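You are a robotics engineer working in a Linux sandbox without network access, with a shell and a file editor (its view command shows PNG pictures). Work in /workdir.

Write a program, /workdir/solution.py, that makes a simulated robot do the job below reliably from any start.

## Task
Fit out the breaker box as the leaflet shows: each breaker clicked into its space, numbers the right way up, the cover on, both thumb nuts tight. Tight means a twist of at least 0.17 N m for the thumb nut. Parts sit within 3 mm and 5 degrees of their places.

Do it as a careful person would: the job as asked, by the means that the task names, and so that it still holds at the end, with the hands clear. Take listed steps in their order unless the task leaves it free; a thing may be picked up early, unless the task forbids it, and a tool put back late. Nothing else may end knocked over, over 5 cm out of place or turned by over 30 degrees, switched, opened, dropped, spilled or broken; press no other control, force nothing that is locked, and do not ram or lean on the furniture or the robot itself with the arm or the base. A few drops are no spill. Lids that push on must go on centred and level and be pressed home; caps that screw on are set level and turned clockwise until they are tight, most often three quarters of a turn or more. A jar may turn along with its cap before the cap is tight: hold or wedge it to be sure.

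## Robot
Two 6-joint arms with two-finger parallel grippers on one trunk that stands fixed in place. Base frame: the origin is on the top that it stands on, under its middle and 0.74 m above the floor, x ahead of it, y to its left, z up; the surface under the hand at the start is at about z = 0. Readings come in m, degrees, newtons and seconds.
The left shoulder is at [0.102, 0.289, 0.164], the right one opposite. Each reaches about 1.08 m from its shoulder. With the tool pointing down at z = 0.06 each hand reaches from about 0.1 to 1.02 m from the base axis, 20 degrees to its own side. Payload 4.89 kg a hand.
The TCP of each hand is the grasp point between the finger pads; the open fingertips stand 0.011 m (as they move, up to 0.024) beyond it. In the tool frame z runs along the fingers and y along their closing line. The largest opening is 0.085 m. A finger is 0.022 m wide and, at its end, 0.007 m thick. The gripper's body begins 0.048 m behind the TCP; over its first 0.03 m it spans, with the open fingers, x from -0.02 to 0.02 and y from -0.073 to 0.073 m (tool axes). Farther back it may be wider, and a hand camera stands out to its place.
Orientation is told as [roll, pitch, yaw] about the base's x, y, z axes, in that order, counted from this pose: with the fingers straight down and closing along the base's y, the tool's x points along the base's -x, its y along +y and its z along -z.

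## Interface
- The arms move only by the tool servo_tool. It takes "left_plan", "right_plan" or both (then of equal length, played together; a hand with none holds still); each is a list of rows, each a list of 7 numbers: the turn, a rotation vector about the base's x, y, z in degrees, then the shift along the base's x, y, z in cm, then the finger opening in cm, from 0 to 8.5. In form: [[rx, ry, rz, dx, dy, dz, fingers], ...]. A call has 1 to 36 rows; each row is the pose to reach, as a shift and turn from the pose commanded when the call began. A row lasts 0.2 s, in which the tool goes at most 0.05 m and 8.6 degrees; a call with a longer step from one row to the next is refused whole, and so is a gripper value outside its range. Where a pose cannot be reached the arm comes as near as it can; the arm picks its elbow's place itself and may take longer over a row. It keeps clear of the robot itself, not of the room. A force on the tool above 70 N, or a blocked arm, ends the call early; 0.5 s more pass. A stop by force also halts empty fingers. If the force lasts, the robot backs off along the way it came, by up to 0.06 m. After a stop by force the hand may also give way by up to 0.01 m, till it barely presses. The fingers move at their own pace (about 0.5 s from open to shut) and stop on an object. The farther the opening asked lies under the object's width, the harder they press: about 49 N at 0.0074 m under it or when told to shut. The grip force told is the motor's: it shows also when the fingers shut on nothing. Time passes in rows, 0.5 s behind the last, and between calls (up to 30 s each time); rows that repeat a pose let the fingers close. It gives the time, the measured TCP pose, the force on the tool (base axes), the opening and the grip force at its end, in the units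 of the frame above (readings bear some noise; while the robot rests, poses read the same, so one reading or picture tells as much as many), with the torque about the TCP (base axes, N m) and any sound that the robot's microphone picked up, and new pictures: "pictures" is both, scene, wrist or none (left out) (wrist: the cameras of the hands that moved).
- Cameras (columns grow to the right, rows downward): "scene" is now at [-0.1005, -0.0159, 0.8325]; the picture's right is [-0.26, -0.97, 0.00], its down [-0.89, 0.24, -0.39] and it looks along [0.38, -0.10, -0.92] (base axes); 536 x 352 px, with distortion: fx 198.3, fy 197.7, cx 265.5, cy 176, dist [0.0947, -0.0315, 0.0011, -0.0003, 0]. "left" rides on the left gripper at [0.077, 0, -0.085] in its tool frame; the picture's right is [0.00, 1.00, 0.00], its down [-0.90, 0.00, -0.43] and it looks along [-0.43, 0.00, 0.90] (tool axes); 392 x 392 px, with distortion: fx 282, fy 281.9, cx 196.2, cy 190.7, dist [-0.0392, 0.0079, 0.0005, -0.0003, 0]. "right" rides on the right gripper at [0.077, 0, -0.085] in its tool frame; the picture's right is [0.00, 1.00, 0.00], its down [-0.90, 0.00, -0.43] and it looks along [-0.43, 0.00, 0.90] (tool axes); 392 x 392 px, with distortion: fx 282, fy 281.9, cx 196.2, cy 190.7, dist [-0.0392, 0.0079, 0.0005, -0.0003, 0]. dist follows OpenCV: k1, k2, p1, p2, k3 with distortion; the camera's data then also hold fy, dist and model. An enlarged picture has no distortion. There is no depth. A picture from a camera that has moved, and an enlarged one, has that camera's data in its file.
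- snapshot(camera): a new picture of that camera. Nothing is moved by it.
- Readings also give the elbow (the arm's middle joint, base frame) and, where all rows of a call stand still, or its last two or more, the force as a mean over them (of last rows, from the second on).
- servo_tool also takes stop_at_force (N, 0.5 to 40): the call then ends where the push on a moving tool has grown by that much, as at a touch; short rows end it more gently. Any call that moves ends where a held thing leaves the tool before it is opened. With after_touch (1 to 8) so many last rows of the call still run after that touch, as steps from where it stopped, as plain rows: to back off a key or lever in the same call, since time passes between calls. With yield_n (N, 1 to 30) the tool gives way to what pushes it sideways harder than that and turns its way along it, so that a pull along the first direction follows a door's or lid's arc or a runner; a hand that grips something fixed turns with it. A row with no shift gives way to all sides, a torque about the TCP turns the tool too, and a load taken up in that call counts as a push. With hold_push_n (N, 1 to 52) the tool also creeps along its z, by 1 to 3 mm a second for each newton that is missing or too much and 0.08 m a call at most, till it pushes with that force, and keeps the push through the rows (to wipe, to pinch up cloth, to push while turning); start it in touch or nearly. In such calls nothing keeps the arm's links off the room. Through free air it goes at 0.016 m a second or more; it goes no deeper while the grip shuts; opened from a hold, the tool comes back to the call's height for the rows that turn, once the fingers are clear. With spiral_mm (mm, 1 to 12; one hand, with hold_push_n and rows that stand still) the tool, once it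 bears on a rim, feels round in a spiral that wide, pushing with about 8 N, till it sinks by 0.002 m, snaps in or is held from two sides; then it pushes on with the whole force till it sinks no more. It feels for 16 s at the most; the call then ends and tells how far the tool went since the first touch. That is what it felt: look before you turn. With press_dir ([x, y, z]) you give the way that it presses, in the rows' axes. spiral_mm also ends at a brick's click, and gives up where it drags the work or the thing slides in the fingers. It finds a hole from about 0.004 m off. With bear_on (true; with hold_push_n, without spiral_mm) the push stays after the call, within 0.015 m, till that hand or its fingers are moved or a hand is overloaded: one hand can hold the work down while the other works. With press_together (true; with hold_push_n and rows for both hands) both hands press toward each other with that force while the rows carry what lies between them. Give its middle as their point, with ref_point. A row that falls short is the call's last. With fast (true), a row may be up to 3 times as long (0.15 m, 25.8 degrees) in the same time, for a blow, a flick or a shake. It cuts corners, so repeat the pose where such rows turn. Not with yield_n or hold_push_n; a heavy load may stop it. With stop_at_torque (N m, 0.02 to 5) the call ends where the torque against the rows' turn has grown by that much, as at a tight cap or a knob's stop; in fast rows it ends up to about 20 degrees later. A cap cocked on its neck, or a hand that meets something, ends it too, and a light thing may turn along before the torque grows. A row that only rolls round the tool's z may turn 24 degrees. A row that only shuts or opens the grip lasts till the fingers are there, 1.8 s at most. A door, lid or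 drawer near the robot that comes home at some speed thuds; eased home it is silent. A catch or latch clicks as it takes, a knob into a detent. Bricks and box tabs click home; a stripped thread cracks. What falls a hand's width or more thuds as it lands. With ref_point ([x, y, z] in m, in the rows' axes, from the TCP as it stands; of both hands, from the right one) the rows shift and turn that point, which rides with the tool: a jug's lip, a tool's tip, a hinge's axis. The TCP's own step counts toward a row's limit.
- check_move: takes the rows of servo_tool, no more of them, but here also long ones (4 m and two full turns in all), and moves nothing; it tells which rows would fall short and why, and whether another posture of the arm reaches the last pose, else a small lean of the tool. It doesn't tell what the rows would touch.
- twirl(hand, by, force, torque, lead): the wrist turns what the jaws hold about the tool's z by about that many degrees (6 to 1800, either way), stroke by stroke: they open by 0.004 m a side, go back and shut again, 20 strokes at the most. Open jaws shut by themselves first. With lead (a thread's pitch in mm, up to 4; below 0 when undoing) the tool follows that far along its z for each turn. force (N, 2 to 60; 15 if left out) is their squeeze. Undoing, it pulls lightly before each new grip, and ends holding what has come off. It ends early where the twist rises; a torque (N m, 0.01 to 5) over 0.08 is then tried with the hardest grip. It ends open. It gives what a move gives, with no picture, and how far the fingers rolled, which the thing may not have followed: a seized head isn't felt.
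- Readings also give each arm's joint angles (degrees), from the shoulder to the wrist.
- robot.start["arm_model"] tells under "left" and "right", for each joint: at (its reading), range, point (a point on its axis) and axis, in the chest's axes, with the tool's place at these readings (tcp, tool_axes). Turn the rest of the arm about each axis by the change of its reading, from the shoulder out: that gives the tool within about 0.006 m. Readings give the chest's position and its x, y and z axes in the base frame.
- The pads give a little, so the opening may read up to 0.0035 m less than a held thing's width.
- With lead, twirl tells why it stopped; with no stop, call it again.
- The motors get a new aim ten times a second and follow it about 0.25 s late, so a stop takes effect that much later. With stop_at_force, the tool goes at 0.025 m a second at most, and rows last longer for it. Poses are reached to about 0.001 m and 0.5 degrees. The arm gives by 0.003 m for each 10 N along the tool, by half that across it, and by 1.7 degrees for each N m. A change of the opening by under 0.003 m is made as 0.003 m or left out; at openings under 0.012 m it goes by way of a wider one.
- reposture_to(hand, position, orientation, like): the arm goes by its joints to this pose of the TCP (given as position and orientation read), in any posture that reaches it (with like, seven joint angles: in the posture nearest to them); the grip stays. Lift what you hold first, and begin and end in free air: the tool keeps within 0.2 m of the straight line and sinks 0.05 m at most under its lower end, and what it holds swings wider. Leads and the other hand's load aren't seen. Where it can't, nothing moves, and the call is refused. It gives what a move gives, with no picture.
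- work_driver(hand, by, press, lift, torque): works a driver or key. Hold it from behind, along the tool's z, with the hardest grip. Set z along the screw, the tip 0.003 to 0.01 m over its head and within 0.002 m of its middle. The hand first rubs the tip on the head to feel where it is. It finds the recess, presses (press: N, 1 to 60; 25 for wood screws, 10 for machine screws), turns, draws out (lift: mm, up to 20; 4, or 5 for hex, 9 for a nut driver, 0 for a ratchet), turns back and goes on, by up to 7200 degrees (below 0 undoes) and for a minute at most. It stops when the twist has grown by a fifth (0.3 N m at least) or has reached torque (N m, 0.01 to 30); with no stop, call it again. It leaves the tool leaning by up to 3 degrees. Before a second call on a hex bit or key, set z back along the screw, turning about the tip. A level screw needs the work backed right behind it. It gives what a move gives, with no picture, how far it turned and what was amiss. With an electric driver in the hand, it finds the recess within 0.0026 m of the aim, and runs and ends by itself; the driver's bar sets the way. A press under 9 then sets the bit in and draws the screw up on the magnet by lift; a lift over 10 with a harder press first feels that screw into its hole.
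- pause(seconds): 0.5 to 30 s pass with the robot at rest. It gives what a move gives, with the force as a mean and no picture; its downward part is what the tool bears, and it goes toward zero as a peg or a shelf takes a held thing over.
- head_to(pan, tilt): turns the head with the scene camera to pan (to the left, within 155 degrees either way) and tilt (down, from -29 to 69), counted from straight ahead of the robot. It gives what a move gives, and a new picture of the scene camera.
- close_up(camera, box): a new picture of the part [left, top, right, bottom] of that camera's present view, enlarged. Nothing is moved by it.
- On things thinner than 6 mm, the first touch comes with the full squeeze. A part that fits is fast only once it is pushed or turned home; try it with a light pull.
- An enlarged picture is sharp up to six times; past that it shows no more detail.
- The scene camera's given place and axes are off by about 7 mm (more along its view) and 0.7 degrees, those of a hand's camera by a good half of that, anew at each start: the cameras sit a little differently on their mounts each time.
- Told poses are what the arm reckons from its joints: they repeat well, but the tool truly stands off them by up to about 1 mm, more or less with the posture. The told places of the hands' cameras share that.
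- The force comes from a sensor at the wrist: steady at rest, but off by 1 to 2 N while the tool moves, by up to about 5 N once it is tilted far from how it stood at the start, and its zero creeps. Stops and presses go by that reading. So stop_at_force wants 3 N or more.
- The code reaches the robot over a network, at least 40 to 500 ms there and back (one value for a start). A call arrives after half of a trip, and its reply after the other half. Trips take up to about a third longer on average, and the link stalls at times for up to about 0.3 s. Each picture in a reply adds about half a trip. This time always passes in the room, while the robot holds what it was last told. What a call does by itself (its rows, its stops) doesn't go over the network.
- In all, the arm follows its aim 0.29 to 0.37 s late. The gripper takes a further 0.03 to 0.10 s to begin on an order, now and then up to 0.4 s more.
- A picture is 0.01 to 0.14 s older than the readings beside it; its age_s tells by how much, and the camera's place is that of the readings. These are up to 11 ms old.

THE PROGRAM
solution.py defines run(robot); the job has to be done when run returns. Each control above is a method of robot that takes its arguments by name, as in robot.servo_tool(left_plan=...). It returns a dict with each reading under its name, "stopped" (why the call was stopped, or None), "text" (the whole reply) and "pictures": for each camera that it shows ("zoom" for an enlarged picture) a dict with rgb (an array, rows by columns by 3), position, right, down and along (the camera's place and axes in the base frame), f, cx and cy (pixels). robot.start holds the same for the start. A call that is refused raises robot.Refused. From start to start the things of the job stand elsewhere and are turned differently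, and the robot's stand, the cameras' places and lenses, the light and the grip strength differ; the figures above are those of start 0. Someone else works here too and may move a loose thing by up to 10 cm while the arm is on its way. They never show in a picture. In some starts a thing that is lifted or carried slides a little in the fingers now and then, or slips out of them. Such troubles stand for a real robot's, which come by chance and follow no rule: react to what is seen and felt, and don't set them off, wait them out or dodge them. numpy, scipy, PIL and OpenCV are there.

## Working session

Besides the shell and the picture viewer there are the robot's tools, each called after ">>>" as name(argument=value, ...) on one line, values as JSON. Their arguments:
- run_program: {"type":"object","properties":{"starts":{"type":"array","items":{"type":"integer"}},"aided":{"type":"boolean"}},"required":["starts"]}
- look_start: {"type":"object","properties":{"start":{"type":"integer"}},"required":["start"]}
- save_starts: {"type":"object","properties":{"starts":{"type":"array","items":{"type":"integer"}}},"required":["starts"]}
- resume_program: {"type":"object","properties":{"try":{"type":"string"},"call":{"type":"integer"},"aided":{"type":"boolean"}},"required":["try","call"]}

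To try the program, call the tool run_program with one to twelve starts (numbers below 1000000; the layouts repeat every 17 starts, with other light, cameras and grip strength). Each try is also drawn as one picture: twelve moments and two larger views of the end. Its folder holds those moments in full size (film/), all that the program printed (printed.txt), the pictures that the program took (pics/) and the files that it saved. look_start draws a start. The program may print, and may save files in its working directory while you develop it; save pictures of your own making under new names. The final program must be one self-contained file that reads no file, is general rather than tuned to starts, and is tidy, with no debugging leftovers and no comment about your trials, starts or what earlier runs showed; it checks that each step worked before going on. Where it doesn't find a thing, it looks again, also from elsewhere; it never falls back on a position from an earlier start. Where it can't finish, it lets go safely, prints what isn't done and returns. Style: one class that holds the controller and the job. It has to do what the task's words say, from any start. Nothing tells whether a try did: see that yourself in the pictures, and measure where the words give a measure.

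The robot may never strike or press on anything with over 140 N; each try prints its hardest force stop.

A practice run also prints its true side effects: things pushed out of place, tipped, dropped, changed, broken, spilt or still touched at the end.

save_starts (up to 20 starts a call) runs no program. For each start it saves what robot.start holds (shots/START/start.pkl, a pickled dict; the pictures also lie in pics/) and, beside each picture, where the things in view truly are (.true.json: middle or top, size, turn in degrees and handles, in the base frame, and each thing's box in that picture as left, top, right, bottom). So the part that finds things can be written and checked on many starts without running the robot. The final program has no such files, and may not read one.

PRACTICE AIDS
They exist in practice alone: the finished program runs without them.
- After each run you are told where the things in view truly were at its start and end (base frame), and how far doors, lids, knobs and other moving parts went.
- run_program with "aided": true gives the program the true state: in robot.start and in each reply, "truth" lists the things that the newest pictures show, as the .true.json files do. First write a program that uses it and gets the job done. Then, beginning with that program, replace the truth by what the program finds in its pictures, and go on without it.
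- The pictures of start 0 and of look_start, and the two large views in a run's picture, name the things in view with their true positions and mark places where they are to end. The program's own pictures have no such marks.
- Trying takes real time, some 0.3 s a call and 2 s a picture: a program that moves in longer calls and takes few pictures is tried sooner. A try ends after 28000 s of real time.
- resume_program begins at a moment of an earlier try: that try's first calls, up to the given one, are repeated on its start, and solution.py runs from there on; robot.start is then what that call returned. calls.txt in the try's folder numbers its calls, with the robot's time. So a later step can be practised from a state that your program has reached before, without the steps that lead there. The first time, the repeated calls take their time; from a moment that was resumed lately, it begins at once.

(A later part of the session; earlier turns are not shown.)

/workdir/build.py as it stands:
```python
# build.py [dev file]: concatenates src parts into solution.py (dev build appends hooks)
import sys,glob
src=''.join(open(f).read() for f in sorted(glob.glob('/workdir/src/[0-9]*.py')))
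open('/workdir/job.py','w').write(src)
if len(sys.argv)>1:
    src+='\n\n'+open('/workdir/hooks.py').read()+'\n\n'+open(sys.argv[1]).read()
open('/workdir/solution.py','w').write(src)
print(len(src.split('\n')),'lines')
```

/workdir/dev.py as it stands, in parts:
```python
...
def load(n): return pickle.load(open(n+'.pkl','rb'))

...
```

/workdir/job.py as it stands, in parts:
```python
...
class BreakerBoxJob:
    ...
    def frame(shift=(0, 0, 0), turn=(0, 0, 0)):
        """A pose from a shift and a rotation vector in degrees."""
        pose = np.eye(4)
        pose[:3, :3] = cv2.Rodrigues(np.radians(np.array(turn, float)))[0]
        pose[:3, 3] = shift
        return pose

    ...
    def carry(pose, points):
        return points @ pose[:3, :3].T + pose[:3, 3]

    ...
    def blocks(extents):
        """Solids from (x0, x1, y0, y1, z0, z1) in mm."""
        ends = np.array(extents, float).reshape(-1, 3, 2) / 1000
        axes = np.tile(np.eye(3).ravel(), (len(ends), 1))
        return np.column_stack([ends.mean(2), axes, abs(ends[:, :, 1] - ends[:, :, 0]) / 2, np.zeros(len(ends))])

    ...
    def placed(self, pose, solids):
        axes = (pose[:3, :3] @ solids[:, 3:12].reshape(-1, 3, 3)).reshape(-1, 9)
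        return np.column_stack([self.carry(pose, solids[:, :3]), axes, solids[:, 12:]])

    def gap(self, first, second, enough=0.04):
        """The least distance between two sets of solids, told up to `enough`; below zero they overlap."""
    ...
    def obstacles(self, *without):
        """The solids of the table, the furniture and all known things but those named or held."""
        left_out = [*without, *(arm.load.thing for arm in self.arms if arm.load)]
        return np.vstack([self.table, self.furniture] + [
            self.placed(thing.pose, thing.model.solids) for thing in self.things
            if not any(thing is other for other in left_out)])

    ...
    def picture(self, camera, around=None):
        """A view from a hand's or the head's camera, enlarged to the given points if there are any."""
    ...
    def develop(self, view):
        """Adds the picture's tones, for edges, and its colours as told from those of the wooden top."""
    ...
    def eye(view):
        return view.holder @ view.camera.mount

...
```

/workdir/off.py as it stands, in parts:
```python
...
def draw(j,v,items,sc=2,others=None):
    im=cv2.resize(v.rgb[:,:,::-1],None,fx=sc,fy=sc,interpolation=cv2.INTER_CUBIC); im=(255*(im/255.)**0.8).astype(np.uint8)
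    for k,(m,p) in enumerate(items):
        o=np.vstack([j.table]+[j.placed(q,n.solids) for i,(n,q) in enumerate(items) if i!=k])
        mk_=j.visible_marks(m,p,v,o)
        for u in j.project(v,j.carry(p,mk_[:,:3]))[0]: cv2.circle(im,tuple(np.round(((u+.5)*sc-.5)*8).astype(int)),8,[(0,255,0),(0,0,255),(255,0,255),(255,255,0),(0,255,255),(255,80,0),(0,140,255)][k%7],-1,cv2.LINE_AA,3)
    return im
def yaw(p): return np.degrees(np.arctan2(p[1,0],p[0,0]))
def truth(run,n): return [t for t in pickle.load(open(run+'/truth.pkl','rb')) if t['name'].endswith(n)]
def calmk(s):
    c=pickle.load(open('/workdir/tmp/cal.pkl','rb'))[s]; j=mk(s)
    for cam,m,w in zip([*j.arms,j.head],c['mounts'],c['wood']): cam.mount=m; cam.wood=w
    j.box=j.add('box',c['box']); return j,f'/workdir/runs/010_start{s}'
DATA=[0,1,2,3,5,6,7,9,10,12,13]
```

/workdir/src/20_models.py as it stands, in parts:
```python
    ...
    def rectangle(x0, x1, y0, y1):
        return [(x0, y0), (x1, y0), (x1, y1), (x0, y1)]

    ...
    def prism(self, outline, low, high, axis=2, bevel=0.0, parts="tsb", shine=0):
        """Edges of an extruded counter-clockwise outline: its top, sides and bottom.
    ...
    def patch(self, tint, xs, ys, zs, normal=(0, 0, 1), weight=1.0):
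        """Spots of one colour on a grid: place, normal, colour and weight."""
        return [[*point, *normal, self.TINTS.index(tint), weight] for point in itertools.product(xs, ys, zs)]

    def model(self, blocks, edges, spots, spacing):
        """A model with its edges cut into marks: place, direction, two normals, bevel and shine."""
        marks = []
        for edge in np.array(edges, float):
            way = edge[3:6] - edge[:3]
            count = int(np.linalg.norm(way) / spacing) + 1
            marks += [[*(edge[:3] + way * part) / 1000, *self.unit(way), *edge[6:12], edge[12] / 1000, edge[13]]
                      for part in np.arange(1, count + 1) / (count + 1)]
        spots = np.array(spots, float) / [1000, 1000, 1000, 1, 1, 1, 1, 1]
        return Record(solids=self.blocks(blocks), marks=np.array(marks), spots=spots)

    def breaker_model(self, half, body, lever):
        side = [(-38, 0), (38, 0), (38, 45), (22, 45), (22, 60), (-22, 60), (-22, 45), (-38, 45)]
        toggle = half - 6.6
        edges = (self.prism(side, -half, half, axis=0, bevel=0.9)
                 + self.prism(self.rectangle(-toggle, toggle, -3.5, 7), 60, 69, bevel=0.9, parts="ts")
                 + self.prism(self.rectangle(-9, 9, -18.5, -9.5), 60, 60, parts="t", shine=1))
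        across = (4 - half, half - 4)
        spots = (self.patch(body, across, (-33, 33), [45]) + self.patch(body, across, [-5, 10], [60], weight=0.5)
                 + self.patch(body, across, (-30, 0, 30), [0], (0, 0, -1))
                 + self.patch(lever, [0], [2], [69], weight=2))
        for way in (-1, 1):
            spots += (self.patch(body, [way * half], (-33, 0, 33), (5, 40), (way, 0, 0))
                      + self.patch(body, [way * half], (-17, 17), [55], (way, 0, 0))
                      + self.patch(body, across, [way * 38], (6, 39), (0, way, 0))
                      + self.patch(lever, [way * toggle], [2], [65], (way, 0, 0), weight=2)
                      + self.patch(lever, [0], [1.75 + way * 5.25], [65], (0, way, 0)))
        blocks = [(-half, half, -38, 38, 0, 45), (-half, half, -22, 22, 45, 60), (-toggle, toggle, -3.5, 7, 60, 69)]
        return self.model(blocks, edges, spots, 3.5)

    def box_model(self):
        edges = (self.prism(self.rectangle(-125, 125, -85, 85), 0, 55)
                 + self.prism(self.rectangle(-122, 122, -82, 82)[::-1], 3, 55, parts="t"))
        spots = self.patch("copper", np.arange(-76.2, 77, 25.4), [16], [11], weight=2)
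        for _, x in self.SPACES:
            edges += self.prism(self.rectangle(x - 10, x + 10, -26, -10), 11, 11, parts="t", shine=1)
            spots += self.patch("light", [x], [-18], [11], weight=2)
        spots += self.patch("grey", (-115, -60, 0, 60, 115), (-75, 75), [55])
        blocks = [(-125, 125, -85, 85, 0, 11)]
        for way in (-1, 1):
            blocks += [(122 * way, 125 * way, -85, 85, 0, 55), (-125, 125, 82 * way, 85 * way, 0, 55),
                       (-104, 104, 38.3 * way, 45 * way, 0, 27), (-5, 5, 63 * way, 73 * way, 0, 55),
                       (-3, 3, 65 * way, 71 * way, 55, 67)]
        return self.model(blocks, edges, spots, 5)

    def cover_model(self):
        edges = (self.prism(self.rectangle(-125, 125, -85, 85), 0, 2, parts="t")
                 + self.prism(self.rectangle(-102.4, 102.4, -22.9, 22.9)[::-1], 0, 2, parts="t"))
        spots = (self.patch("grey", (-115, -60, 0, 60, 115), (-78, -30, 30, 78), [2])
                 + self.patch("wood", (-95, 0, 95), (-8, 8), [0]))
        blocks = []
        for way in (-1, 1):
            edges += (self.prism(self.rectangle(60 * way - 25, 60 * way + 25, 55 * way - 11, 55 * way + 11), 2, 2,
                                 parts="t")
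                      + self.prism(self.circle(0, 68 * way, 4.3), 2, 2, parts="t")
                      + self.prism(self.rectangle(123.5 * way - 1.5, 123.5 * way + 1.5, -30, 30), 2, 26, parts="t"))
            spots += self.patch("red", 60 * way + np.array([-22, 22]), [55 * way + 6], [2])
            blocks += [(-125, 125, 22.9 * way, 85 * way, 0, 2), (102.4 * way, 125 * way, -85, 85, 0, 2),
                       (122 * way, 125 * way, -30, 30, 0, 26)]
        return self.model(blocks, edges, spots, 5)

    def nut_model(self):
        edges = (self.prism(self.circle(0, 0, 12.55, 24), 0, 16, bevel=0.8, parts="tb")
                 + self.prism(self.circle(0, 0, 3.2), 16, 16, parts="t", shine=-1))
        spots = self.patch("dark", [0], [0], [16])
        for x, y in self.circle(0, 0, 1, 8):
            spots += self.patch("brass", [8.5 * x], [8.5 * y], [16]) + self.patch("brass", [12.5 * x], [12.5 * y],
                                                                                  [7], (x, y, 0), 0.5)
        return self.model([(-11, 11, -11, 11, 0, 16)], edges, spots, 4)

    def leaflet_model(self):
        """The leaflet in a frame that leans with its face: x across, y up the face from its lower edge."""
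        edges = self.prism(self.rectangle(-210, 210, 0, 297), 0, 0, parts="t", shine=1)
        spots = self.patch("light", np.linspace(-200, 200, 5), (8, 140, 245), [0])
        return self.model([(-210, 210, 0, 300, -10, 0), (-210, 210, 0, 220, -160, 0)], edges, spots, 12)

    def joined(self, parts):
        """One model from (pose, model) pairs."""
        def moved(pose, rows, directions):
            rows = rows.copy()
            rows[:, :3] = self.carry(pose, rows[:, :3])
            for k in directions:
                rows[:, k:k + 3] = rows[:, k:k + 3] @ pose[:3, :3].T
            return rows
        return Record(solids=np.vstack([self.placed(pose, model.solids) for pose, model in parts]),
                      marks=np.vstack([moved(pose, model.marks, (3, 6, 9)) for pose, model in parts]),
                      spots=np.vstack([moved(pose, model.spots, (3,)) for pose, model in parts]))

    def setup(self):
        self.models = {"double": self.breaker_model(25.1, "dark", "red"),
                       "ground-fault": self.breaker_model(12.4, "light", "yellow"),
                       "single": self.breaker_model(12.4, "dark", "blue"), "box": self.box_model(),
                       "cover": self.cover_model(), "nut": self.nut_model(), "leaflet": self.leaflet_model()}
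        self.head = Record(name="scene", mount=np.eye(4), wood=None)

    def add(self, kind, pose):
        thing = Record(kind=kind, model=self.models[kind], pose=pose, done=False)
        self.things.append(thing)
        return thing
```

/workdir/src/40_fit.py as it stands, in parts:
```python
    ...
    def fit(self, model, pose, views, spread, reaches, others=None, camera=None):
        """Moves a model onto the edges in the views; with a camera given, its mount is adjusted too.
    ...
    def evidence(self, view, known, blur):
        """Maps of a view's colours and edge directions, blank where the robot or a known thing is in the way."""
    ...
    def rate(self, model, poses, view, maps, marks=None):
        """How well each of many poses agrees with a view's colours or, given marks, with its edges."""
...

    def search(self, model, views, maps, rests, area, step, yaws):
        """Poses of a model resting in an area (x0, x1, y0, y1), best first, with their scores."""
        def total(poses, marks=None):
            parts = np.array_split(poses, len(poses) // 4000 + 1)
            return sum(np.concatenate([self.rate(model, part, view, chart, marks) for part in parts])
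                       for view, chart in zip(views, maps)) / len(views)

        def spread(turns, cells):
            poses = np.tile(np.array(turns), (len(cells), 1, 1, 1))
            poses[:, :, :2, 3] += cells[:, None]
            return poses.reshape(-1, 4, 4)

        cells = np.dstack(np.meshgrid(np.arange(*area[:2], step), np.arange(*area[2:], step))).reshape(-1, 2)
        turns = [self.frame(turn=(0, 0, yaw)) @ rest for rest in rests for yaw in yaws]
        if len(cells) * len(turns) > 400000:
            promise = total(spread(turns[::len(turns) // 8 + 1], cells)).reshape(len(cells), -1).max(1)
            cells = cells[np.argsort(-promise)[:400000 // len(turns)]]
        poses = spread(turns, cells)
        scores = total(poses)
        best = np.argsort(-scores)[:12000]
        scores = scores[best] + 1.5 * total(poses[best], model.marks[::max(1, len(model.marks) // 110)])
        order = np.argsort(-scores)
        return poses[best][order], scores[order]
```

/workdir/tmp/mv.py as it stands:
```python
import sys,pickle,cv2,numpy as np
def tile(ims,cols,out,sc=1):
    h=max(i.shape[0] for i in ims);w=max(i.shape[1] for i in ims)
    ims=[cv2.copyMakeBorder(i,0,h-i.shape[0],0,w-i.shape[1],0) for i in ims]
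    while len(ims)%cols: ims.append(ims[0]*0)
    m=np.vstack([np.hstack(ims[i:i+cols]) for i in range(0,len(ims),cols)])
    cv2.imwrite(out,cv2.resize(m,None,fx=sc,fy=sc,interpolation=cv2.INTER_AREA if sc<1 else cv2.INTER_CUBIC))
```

View /workdir/tmp/m.png

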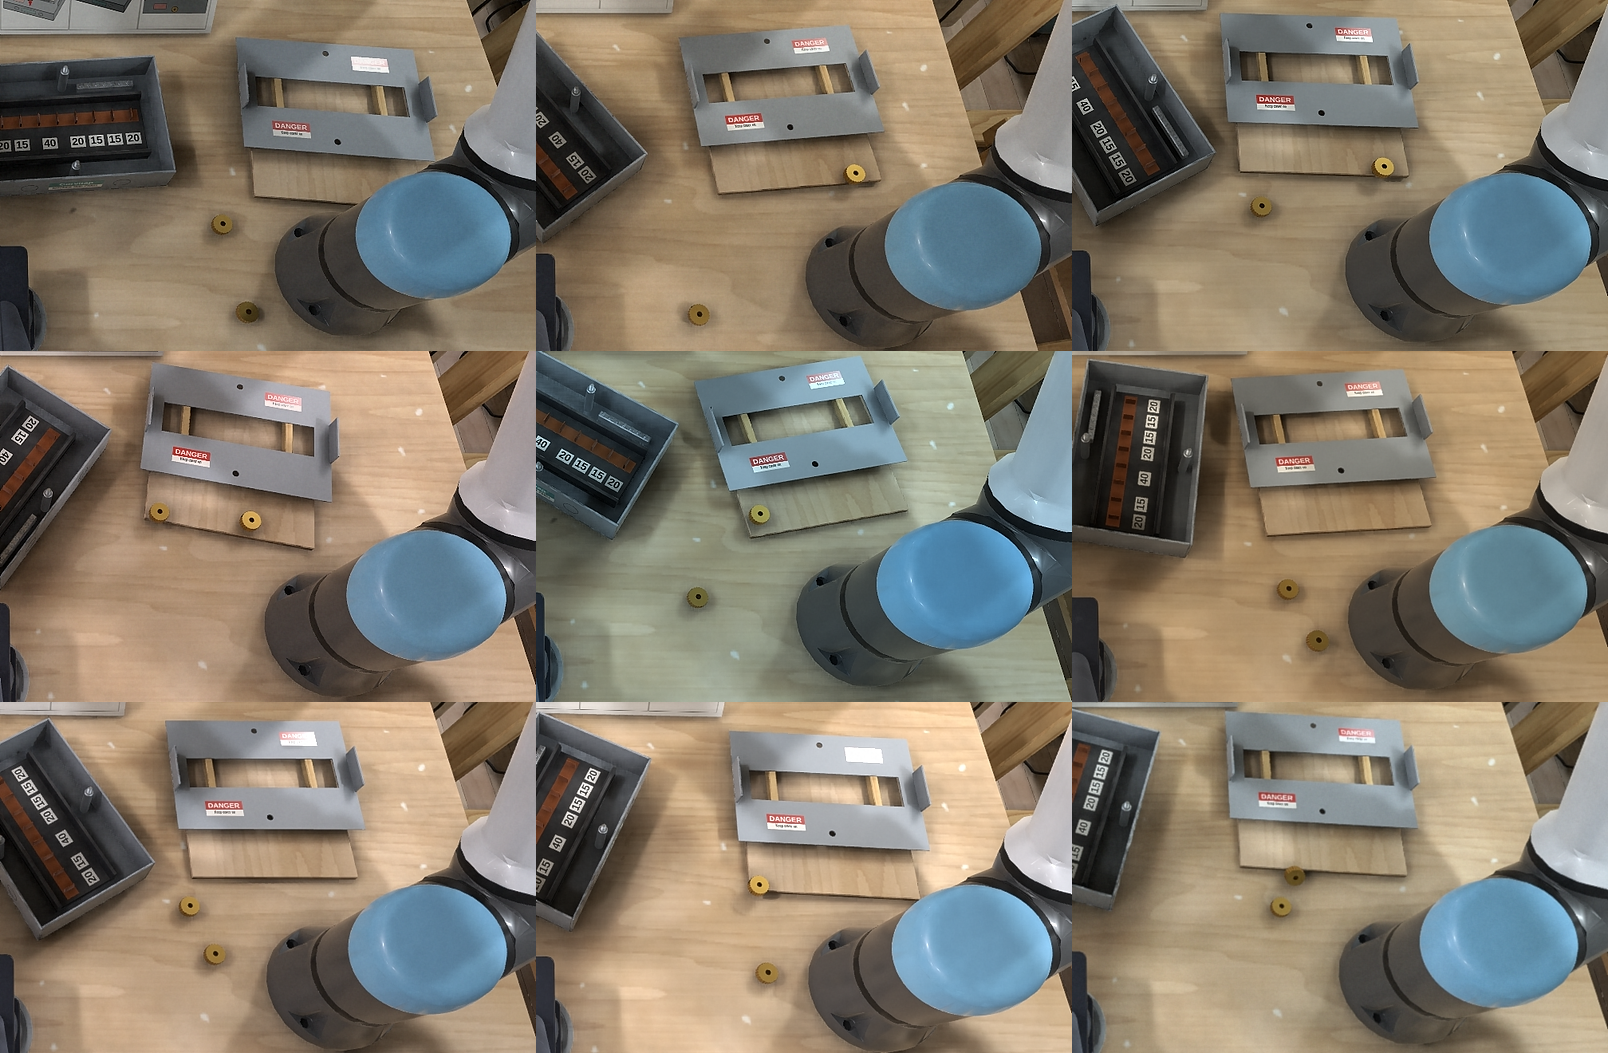

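```bash
cd /workdir && python - <<'E'
import re
p='src/20_models.py'; s=open(p).read()
s=s.replace('''    def model(self, blocks, edges, spots, spacing):
        """A model with its edges cut into marks: place, direction, two normals, bevel and shine."""
''','''    def model(self, blocks, edges, spots, spacing, **traits):
        """A model with its edges cut into marks: place, direction, two normals, bevel and shine.

        Its traits tell how to search for it: the ways it rests, the turns and the step to try, and
        how far from these it may then lie (mm along and degrees about the base's axes).
        """
''')
s=s.replace('''        return Record(solids=self.blocks(blocks), marks=np.array(marks), spots=spots)
''','''        marks = np.array(marks)
        middle = (marks[:, :3].min(0) + marks[:, :3].max(0)) / 2
        return Record(solids=self.blocks(blocks), marks=marks, spots=spots, middle=middle, **traits)
''')
s=s.replace('''        return self.model(blocks, edges, spots, 3.5)
''','''        rests = [self.frame((0, 0, height / 1000 + 0.005), turn) @ self.frame((0, 0, -0.028))
                 for height, turn in ((28, (0, 0, 0)), (half, (0, 90, 0)), (38, (90, 0, 0)))]
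        return self.model(blocks, edges, spots, 3.5, rests=rests, yaws=range(0, 360, 10), step=0.006,
                          spread=(6, 6, 5, 8, 8, 8))
''')
s=s.replace('''                       (-3, 3, 65 * way, 71 * way, 55, 67)]
        return self.model(blocks, edges, spots, 5)
''','''                       (-3, 3, 65 * way, 71 * way, 55, 67)]
        return self.model(blocks, edges, spots, 5, rests=[np.eye(4)], yaws=range(0, 360, 5), step=0.007,
                          spread=(10, 10, 2, 0.3, 0.3, 5))
''')
s=s.replace('''                       (122 * way, 125 * way, -30, 30, 0, 26)]
        return self.model(blocks, edges, spots, 5)
''','''                       (122 * way, 125 * way, -30, 30, 0, 26)]
        return self.model(blocks, edges, spots, 5, rests=[self.frame((0, 0, 0.02))], yaws=range(0, 360, 5),
                          step=0.007, spread=(10, 10, 8, 3, 3, 5))
''')
s=s.replace('''        return self.model([(-11, 11, -11, 11, 0, 16)], edges, spots, 4)
''','''        rests = [self.frame((0, 0, height), (tilt, 0, 0)) @ self.frame((0, 0, -0.008))
                 for height, tilt in ((0.012, 0), (0.016, 40), (0.016, 90))]
        return self.model([(-11, 11, -11, 11, 0, 16)], edges, spots, 3, rests=rests, yaws=range(0, 360, 30),
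                          step=0.004, spread=(4, 4, 5, 15, 15, 15))
''')
s=s.replace('''        return self.model([(-210, 210, 0, 300, -10, 0), (-210, 210, 0, 220, -160, 0)], edges, spots, 12)
''','''        return self.model([(-210, 210, 0, 300, -10, 0), (-210, 210, 0, 220, -160, 0)], edges, spots, 12,
                          rests=[self.frame(turn=(61.3, 0, 0))], yaws=range(-120, -59, 3), step=0.01,
                          spread=(15, 15, 2, 2, 2, 4))

    def board_model(self):
        """The low wooden board that the breakers are laid out on."""
        edges = self.prism(self.rectangle(-105, 105, -105, 105), 0, 9, parts="tb")
        spots = self.patch("wood", (-90, 0, 90), (-90, 0, 90), [9], weight=1)
        return self.model([(-105, 105, -105, 105, 0, 9)], edges, spots, 5, rests=[np.eye(4)], yaws=range(-15, 16, 3),
                          step=0.004, spread=(6, 6, 1, 0.3, 0.3, 3))
''')
s=s.replace('''"nut": self.nut_model(), "leaflet": self.leaflet_model()}''','''"nut": self.nut_model(), "leaflet": self.leaflet_model(),
                       "board": self.board_model()}''')
open(p,'w').write(s)
p='src/40_fit.py'; s=open(p).read()
i=s.index('    def search(')
s=s[:i]+'''    def search(self, model, views, maps, area, turns, step):
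        """Poses of a model, turned in the given ways, in an area (x0, x1, y0, y1), best first."""
        def total(poses, marks=None):
            parts = np.array_split(poses, len(poses) // 4000 + 1)
            return sum(np.concatenate([self.rate(model, part, view, chart, marks) for part in parts])
                       for view, chart in zip(views, maps))

        def spread(turns, cells):
            poses = np.tile(np.array(turns), (len(cells), 1, 1, 1))
            poses[:, :, :2, 3] += cells[:, None]
            return poses.reshape(-1, 4, 4)

        cells = np.dstack(np.meshgrid(np.arange(*area[:2], step), np.arange(*area[2:], step))).reshape(-1, 2)
        if len(cells) * len(turns) > 200000:
            promise = total(spread(turns[::len(turns) // 8 + 1], cells)).reshape(len(cells), -1).max(1)
            cells = cells[np.argsort(-promise)[:200000 // len(turns)]]
        poses = spread(turns, cells)
        scores = total(poses)
        best = np.argsort(-scores)[:16000]
        scores = scores[best] + 1.5 * total(poses[best], model.marks[::max(1, len(model.marks) // 110)])
        return poses[best][np.argsort(-scores)]
'''
open(p,'w').write(s)
E
cat > src/50_find.py <<'E'

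    # ------------------------------------------------------------------ finding the things

    def middle(self, thing):
        return self.carry(thing.pose, thing.model.middle)

    def distinct(self, model, poses, count):
        """The first poses of a ranked list that differ from one another."""
        middles, left, chosen = poses[:, :3, :3] @ model.middle + poses[:, :3, 3], np.ones(len(poses), bool), []
        while left.any() and len(chosen) < count:
            first = left.argmax()
            chosen.append(poses[first])
            alike = poses[:, :3, 2] @ poses[first, :3, 2] > 0.94
            if model is not self.models["nut"]:
                alike &= abs(poses[:, :3, 1] @ poses[first, :3, 1]) > 0.94
            left &= ~(alike & (np.linalg.norm(middles - middles[first], axis=1) < 2.5 * model.step))
        return chosen

    def detect(self, kinds, views, area):
        """Adds the best things of the listed kinds that the views show in an area, none inside another."""
        known, found = self.obstacles(), []
        for kind in sorted(set(kinds)):
            model = self.models[kind]
            maps = [self.evidence(view, known, model.step) for view in views]
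            turns = [self.frame(turn=(0, 0, yaw)) @ rest for rest in model.rests for yaw in model.yaws]
            for pose in self.distinct(model, self.search(model, views, maps, area, turns, model.step),
                                      3 + 4 * kinds.count(kind)):
                reaches = model.step * np.array([1100, 900, 700, 500, 350, 300])
                pose, support, count = self.fit(model, pose, views, model.spread, reaches, known)
                colour = np.mean([self.rate(model, pose[None], view, chart)[0] for view, chart in zip(views, maps)])
                found.append((support * min(1.0, count / len(views) / len(model.marks) / 0.25) + colour, kind, pose))
        wanted = list(kinds)
        for merit, kind, pose in sorted(found, key=lambda entry: -entry[0]):
            if kind in wanted and merit > 1.0 and self.gap(self.placed(pose, self.models[kind].solids),
                                                           self.obstacles()[1:]) > -0.009:
                wanted.remove(kind)
                self.add(kind, pose).merit = merit

    def overview(self, area):
        return self.picture(self.head, np.array([(x, y, 0) for x in area[:2] for y in area[2:]]))
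E
python build.py && cat > tmp/e_head.py <<'E'
import sys; sys.path.insert(0,'/workdir')
from off import *
ims=[]
def report(j,run,kind,name):
    T=truth(run,name)
    for t in j.things:
        if t.kind==kind:
            c=j.middle(t); e=[np.linalg.norm(c-x['centre']) for x in T]; k=np.argmin(e)
            print('   %s %.2f e%.1f tilt %.0f/%d'%(kind,t.merit,e[k]*1000,np.degrees(np.arccos(t.pose[2,2])),T[k]['tilt']),end='')
    print(' | of',len(T))
for s in map(int,sys.argv[1:]) if len(sys.argv)>1 else DATA:
    j,run=calmk(s); V=[view(j,run,i) for i in (1,2,3)]; t=time.time()
    j.detect(['leaflet'],V[:1],(0.3,0.6,-0.3,0.3)); lf=[x for x in j.start_truth if x['name']=='leaflet'] if 0 else [x for x in j.robot.start.get('truth',[]) if x['name']=='leaflet']
    print(s,'leaflet',[(round(x.merit,2),x.pose[:3,3],round(yaw(x.pose))) for x in j.things if x.kind=='leaflet'],round(time.time()-t,1))
    j.detect(['double']+['single','ground-fault']*3,V[1:2],(0.05,0.52,0.0,0.52)); print(round(time.time()-t,1))
    for k in ('double','single','ground-fault'): report(j,run,k,k+' breaker')
    j.detect(['board'],V[1:2],(0.15,0.4,0.1,0.42)); print('   board',[(round(x.merit,2),x.pose[:3,3],round(yaw(x.pose))) for x in j.things if x.kind=='board'],round(time.time()-t,1))
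    j.detect(['cover'],V[2:],(0.05,0.5,-0.6,-0.1)); report(j,run,'cover','cover'); print('    yaw',[round(yaw(x.pose)) for x in j.things if x.kind=='cover'])
    j.detect(['nut']*2,V[2:],(-0.03,0.47,-0.6,-0.1)); report(j,run,'nut','nut'); print(round(time.time()-t,1))
    ims.append(draw(j,V[1],[(x.model,x.pose) for x in j.things],sc=1))
tile(ims,3,'tmp/m.png',1)
E
python tmp/e_head.py
```

```text
835 lines
0 leaflet [(np.float32(1.64), array([ 0.416, -0.1  ,  0.002]), -90)] 0.9
7.7
   double 1.60 e1.8 tilt 90/90 | of 1
   single 1.96 e2.5 tilt 94/93   single 1.82 e3.0 tilt 94/96   single 1.76 e1.2 tilt 92/90 | of 3
   ground-fault 1.85 e2.8 tilt 1/0   ground-fault 1.74 e0.6 tilt 1/0   ground-fault 1.60 e1.3 tilt 90/90 | of 3
   board [(np.float32(1.29), array([ 0.319,  0.402, -0.   ]), 0)] 8.5
   cover 1.85 e2.8 tilt 0/0 | of 1
    yaw [-95]
   nut 1.89 e7.9 tilt 29/0   nut 1.88 e6.4 tilt 15/0 | of 2
11.2
1 leaflet [(np.float32(1.1), array([0.517, 0.001, 0.   ]), -91)] 0.6
5.9
   double 1.68 e3.3 tilt 90/88 | of 1
   single 1.88 e5.6 tilt 88/90   single 1.72 e4.6 tilt 81/80   single 1.69 e9.6 tilt 1/0 | of 3
   ground-fault 1.89 e2.3 tilt 92/92   ground-fault 1.84 e5.3 tilt 90/90   ground-fault 1.83 e0.8 tilt 92/90 | of 3
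   board [(np.float32(1.12), array([ 0.271,  0.252, -0.   ]), -9)] 6.7
   cover 1.95 e2.4 tilt 0/0 | of 1
    yaw [-85]
   nut 1.91 e7.2 tilt 10/0   nut 1.89 e3.8 tilt 8/0 | of 2
9.7
2 leaflet [(np.float32(1.65), array([0.451, 0.   , 0.004]), -90)] 0.9
6.2
   double 1.86 e3.3 tilt 88/90 | of 1
   single 1.81 e5.0 tilt 88/90   single 1.70 e3.7 tilt 90/90   single 1.70 e1.4 tilt 84/83 | of 3
   ground-fault 1.58 e7.1 tilt 1/0   ground-fault 1.57 e1.0 tilt 1/0 | of 3
   board [(np.float32(1.13), array([0.182, 0.217, 0.   ]), -3)] 6.9
   cover 1.94 e2.5 tilt 0/0 | of 1
    yaw [-93]
   nut 1.99 e3.8 tilt 12/0   nut 1.94 e4.6 tilt 12/0 | of 2
9.4
3 leaflet [(np.float32(1.13), array([ 0.487, -0.055,  0.001]), -91)] 0.7
5.3
   double 1.75 e3.5 tilt 96/97 | of 1
   single 1.87 e7.6 tilt 0/0   single 1.87 e4.8 tilt 1/0   single 1.72 e9.4 tilt 91/90 | of 3
   ground-fault 1.80 e2.4 tilt 1/0   ground-fault 1.63 e5.0 tilt 1/0   ground-fault 1.54 e2.1 tilt 1/0 | of 3
   board [(np.float32(1.11), array([ 0.199,  0.246, -0.   ]), 6)] 6.1
   cover 1.91 e5.4 tilt 0/0 | of 1
    yaw [-101]
   nut 2.00 e6.6 tilt 12/0   nut 1.94 e2.9 tilt 13/0 | of 2
9.4
5 leaflet [(np.float32(1.58), array([ 0.465, -0.051,  0.003]), -90)] 0.7
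5.6
   double 1.80 e7.3 tilt 90/90 | of 1
   single 1.96 e6.1 tilt 92/90   single 1.78 e8.9 tilt 0/0   single 1.67 e21.7 tilt 98/90 | of 3
   ground-fault 1.76 e3.6 tilt 92/90   ground-fault 1.54 e7.3 tilt 3/0   ground-fault 1.50 e3.6 tilt 1/0 | of 3
   board [(np.float32(1.13), array([0.184, 0.135, 0.   ]), -17)] 6.4
   cover 1.93 e3.8 tilt 0/0 | of 1
    yaw [-80]
   nut 1.99 e5.7 tilt 10/0   nut 1.92 e4.6 tilt 16/0 | of 2
10.0
6 leaflet [(np.float32(1.61), array([ 0.466, -0.051,  0.003]), -91)] 0.7
6.8
   double 1.85 e5.0 tilt 89/90 | of 1
   single 1.73 e8.6 tilt 93/90   single 1.59 e2.0 tilt 97/98   single 1.59 e1.7 tilt 88/88 | of 3
   ground-fault 1.88 e1.4 tilt 101/101   ground-fault 1.73 e2.9 tilt 89/90   ground-fault 1.60 e2.9 tilt 92/90 | of 3
   board [(np.float32(1.1), array([ 0.219,  0.118, -0.   ]), -6)] 7.6
   cover 1.95 e1.4 tilt 0/0 | of 1
    yaw [-87]
   nut 1.89 e7.7 tilt 24/0   nut 1.88 e7.2 tilt 29/0 | of 2
10.4
7 leaflet [(np.float32(1.36), array([0.457, 0.016, 0.002]), -91)] 0.7
5.4
   double 1.89 e4.1 tilt 94/94 | of 1
   single 1.85 e4.7 tilt 90/90   single 1.85 e4.8 tilt 91/90   single 1.74 e4.3 tilt 90/90 | of 3
   ground-fault 1.86 e0.9 tilt 81/80   ground-fault 1.51 e7.8 tilt 1/0   ground-fault 1.46 e4.0 tilt 1/0 | of 3
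   board [(np.float32(1.23), array([ 0.204,  0.27 , -0.   ]), 2)] 6.3
   cover 1.86 e4.3 tilt 0/0 | of 1
    yaw [-90]
   nut 1.91 e4.6 tilt 10/0   nut 1.88 e8.0 tilt 30/0 | of 2
9.0
9 leaflet [(np.float32(1.52), array([ 0.459, -0.071,  0.003]), -91)] 0.6
5.4
   double 1.87 e3.8 tilt 89/90 | of 1
   single 1.66 e5.9 tilt 3/0   single 1.19 e6.1 tilt 90/90 | of 3
   ground-fault 1.70 e3.3 tilt 0/0   ground-fault 1.60 e5.8 tilt 8/0   ground-fault 1.58 e4.1 tilt 1/0 | of 3
   board [(np.float32(1.25), array([ 0.294,  0.234, -0.   ]), 6)] 6.1
   cover 1.83 e4.1 tilt 0/0 | of 1
    yaw [-93]
   nut 1.99 e7.6 tilt 11/0   nut 1.89 e4.4 tilt 15/0 | of 2
8.8
10 leaflet [(np.float32(1.57), array([ 0.465, -0.05 ,  0.003]), -90)] 0.7
5.2
   double 1.79 e4.7 tilt 90/90 | of 1
   single 1.83 e7.1 tilt 89/90   single 1.80 e3.8 tilt 96/96   single 1.73 e10.1 tilt 1/0 | of 3
   ground-fault 1.82 e1.2 tilt 91/90   ground-fault 1.72 e2.6 tilt 93/90   ground-fault 1.50 e24.3 tilt 94/90 | of 3
   board [(np.float32(1.14), array([ 0.394,  0.305, -0.   ]), 4)] 6.0
   cover 1.96 e4.4 tilt 0/0 | of 1
    yaw [-91]
   nut 1.90 e4.7 tilt 13/0   nut 1.86 e9.1 tilt 23/0 | of 2
8.8
12 leaflet [(np.float32(1.6), array([ 0.45 , -0.053,  0.003]), -90)] 0.7
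5.4
   double 1.43 e4.1 tilt 96/97 | of 1
   single 1.89 e3.7 tilt 90/90   single 1.84 e5.8 tilt 1/0   single 1.77 e8.0 tilt 88/87 | of 3
   ground-fault 1.68 e0.6 tilt 0/0   ground-fault 1.54 e1.5 tilt 1/0   ground-fault 1.37 e7.2 tilt 0/0 | of 3
   board [(np.float32(1.19), array([ 0.302,  0.247, -0.   ]), -12)] 6.3
   cover 1.90 e3.6 tilt 0/0 | of 1
    yaw [-82]
   nut 1.88 e5.0 tilt 11/0   nut 1.87 e7.5 tilt 28/0 | of 2
9.4
13 leaflet [(np.float32(1.52), array([ 0.465, -0.05 ,  0.003]), -90)] 0.8
5.8
   double 1.85 e7.7 tilt 96/97 | of 1
   single 1.80 e5.9 tilt 1/0   single 1.77 e9.8 tilt 1/0   single 1.77 e5.7 tilt 90/90 | of 3
   ground-fault 1.65 e4.1 tilt 86/85   ground-fault 1.61 e5.4 tilt 8/0   ground-fault 1.33 e2.0 tilt 1/0 | of 3
   board [(np.float32(1.32), array([ 0.284,  0.253, -0.   ]), 0)] 6.6
   cover 1.96 e3.8 tilt 0/0 | of 1
    yaw [-91]
   nut 1.94 e3.8 tilt 15/0   nut 1.92 e4.1 tilt 19/0 | of 2
9.4
```

View /workdir/tmp/m.png

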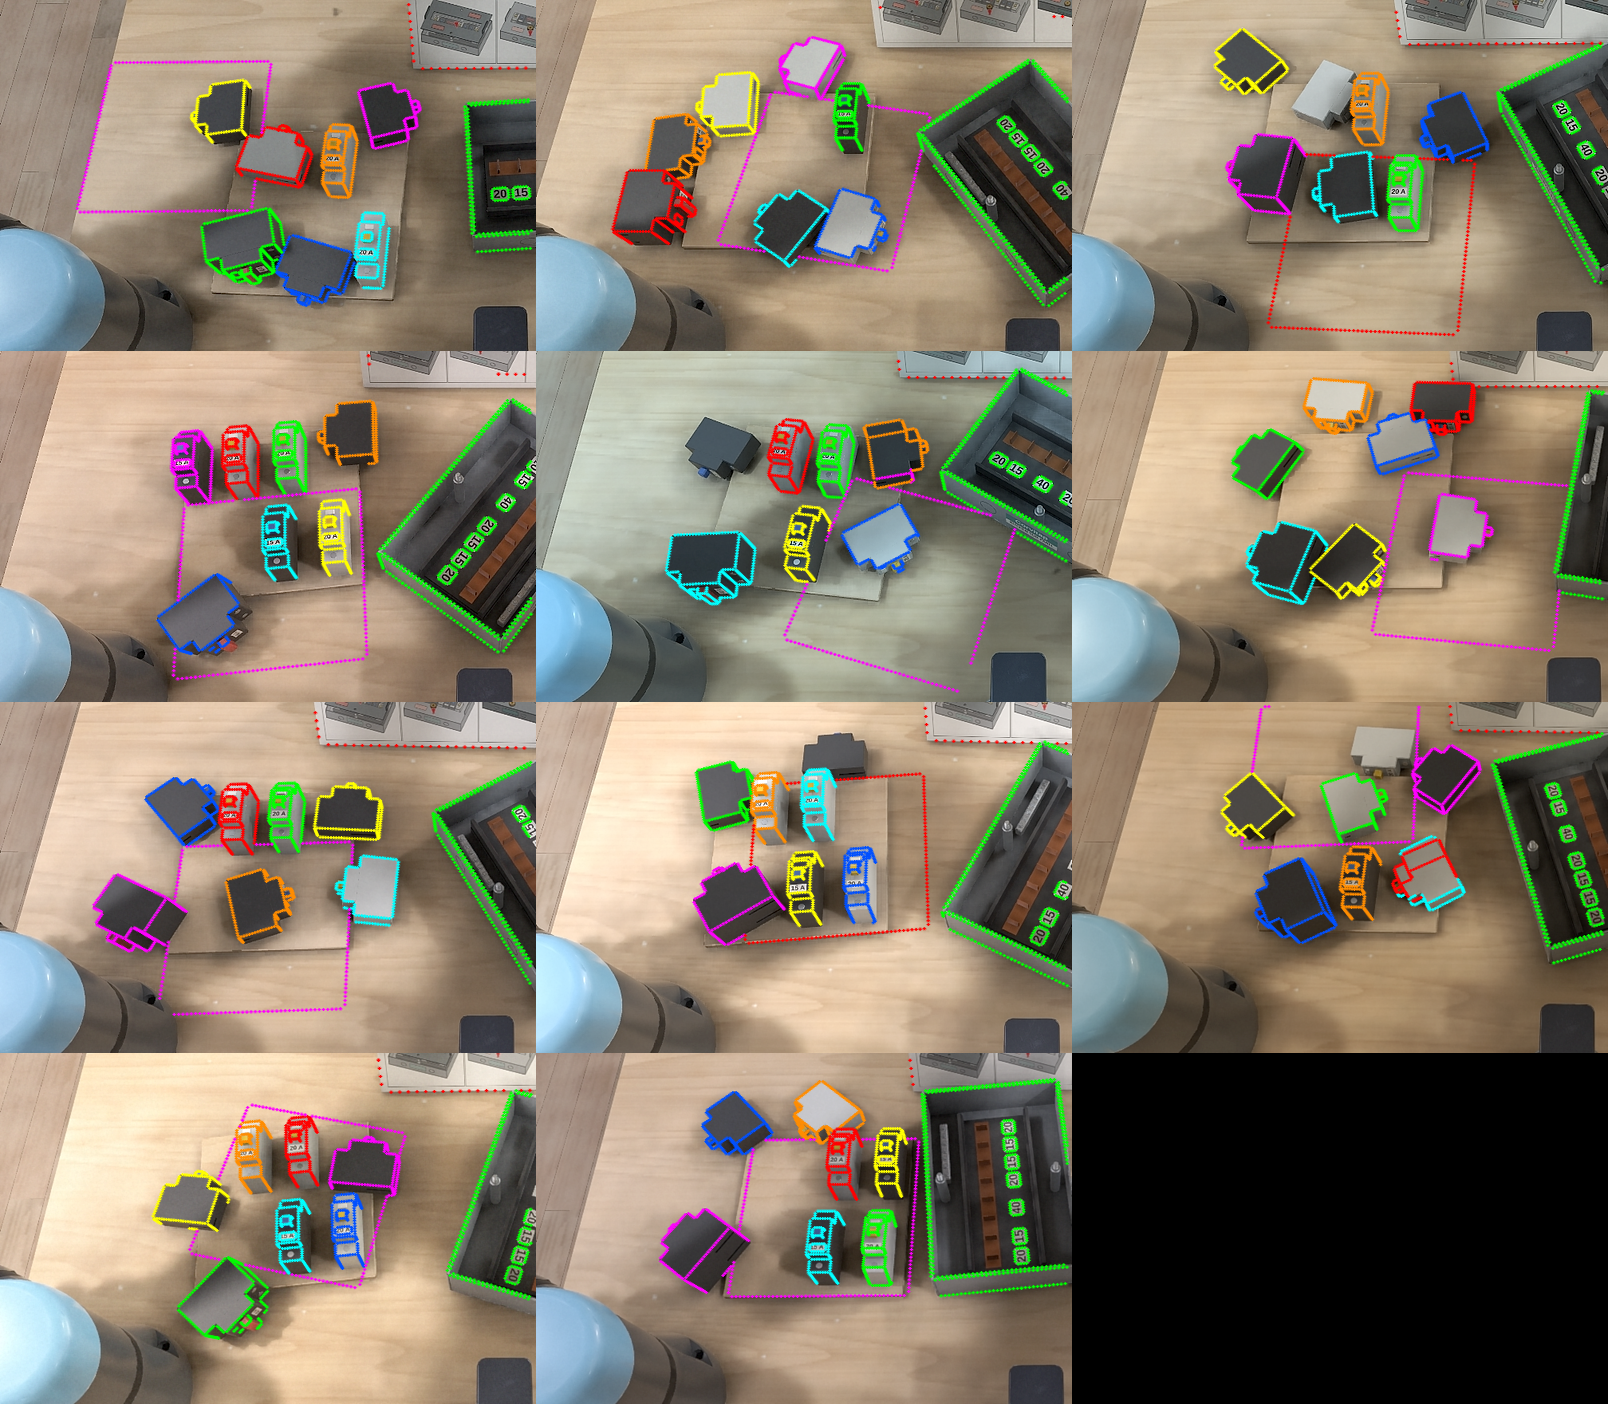

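```bash
cd /workdir && python - <<'E'
p='src/20_models.py'; s=open(p).read()
i=s.index('    def board_model'); k=s.index('    def joined')
s=s[:i]+s[k:]
s=s.replace(''', "leaflet": self.leaflet_model(),
                       "board": self.board_model()}''',''', "leaflet": self.leaflet_model()}''')
open(p,'w').write(s)
E
python build.py; ls runs/010_start1/pics | head -5; cat runs/010_start1/pics/*scene.json | head -c 900; cat > tmp/e_leaf.py <<'E'
import sys,json; sys.path.insert(0,'/workdir')
from off import *
ims=[]
for s in DATA:
    j,run=calmk(s); v=view(j,run,1); j.head.mount=np.eye(4); j.things=[]
    f=sorted(glob.glob(run+'/pics/*scene.png'))[-1]; c=json.load(open(f[:-3]+'json'))
    K=np.array([[c['f'],0,c['cx']],[0,c.get('fy',c['f']),c['cy']],[0,0,1]]); K2=np.array([[c['f']*1.5,0,268],[0,c['f']*1.5,300],[0,0,1]])
    v.rgb=cv2.undistort(cv2.imread(f)[:,:,::-1].copy(),K,np.array(c['dist']),None,K2); v.focal=K2[0,0]; v.centre=(268,300); j.develop(v); t=time.time()
    j.detect(['leaflet'],[v],(0.3,0.65,-0.3,0.3))
    print(s,[(round(float(x.merit),2),x.pose[:3,3],round(yaw(x.pose))) for x in j.things],round(time.time()-t,1))
    ims.append(draw(j,v,[(x.model,x.pose) for x in j.things],sc=1))
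tile(ims[:6],3,'tmp/m.png',1)
E
python tmp/e_leaf.py
```

```text
827 lines
000_left.json
000_left.png
000_right.json
000_right.png
000_scene.json
{"position": [-0.0947, -0.0026, 0.8356], "right": [-0.0406, -0.9992, 0.0], "down": [-0.8993, 0.0365, -0.4358], "along": [0.4355, -0.0177, -0.9], "f": 227.4, "cx": 265.5, "cy": 176.0, "fy": 226.8, "dist": [0.0947, -0.0315, 0.0011, -0.0003, 0], "model": "radial", "age_s": 0.048}{"position": [-0.0973, -0.0, 0.8335], "right": [-0.0002, -1.0, 0.0], "down": [-0.9138, 0.0001, -0.4061], "along": [0.4061, -0.0001, -0.9138], "f": 227.4, "cx": 265.5, "cy": 176.0, "fy": 226.8, "dist": [0.0947, -0.0315, 0.0011, -0.0003, 0], "model": "radial", "age_s": 0.024}0 [(1.95, array([ 0.414, -0.102,  0.003]), -90)] 0.8
1 [(1.56, array([ 0.449, -0.005,  0.   ]), -89)] 0.8
2 [(1.5, array([0.463, 0.014, 0.004]), -91)] 0.7
3 [(1.19, array([ 0.478, -0.043, -0.001]), -89)] 0.8
5 [(1.5, array([ 0.489, -0.041,  0.   ]), -90)] 0.7
6 [(1.91, array([ 0.465, -0.059,  0.005]), -90)] 0.7
7 [(1.86, array([0.446, 0.021, 0.009]), -90)] 0.8
9 [(1.83, array([ 0.446, -0.069,  0.011]), -92)] 0.8
10 [(1.61, array([ 0.473, -0.051,  0.004]), -93)] 0.9
12 [(1.56, array([ 0.474, -0.073,  0.001]), -86)] 0.8
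13 [(1.8, array([ 0.458, -0.051,  0.006]), -90)] 0.6
```

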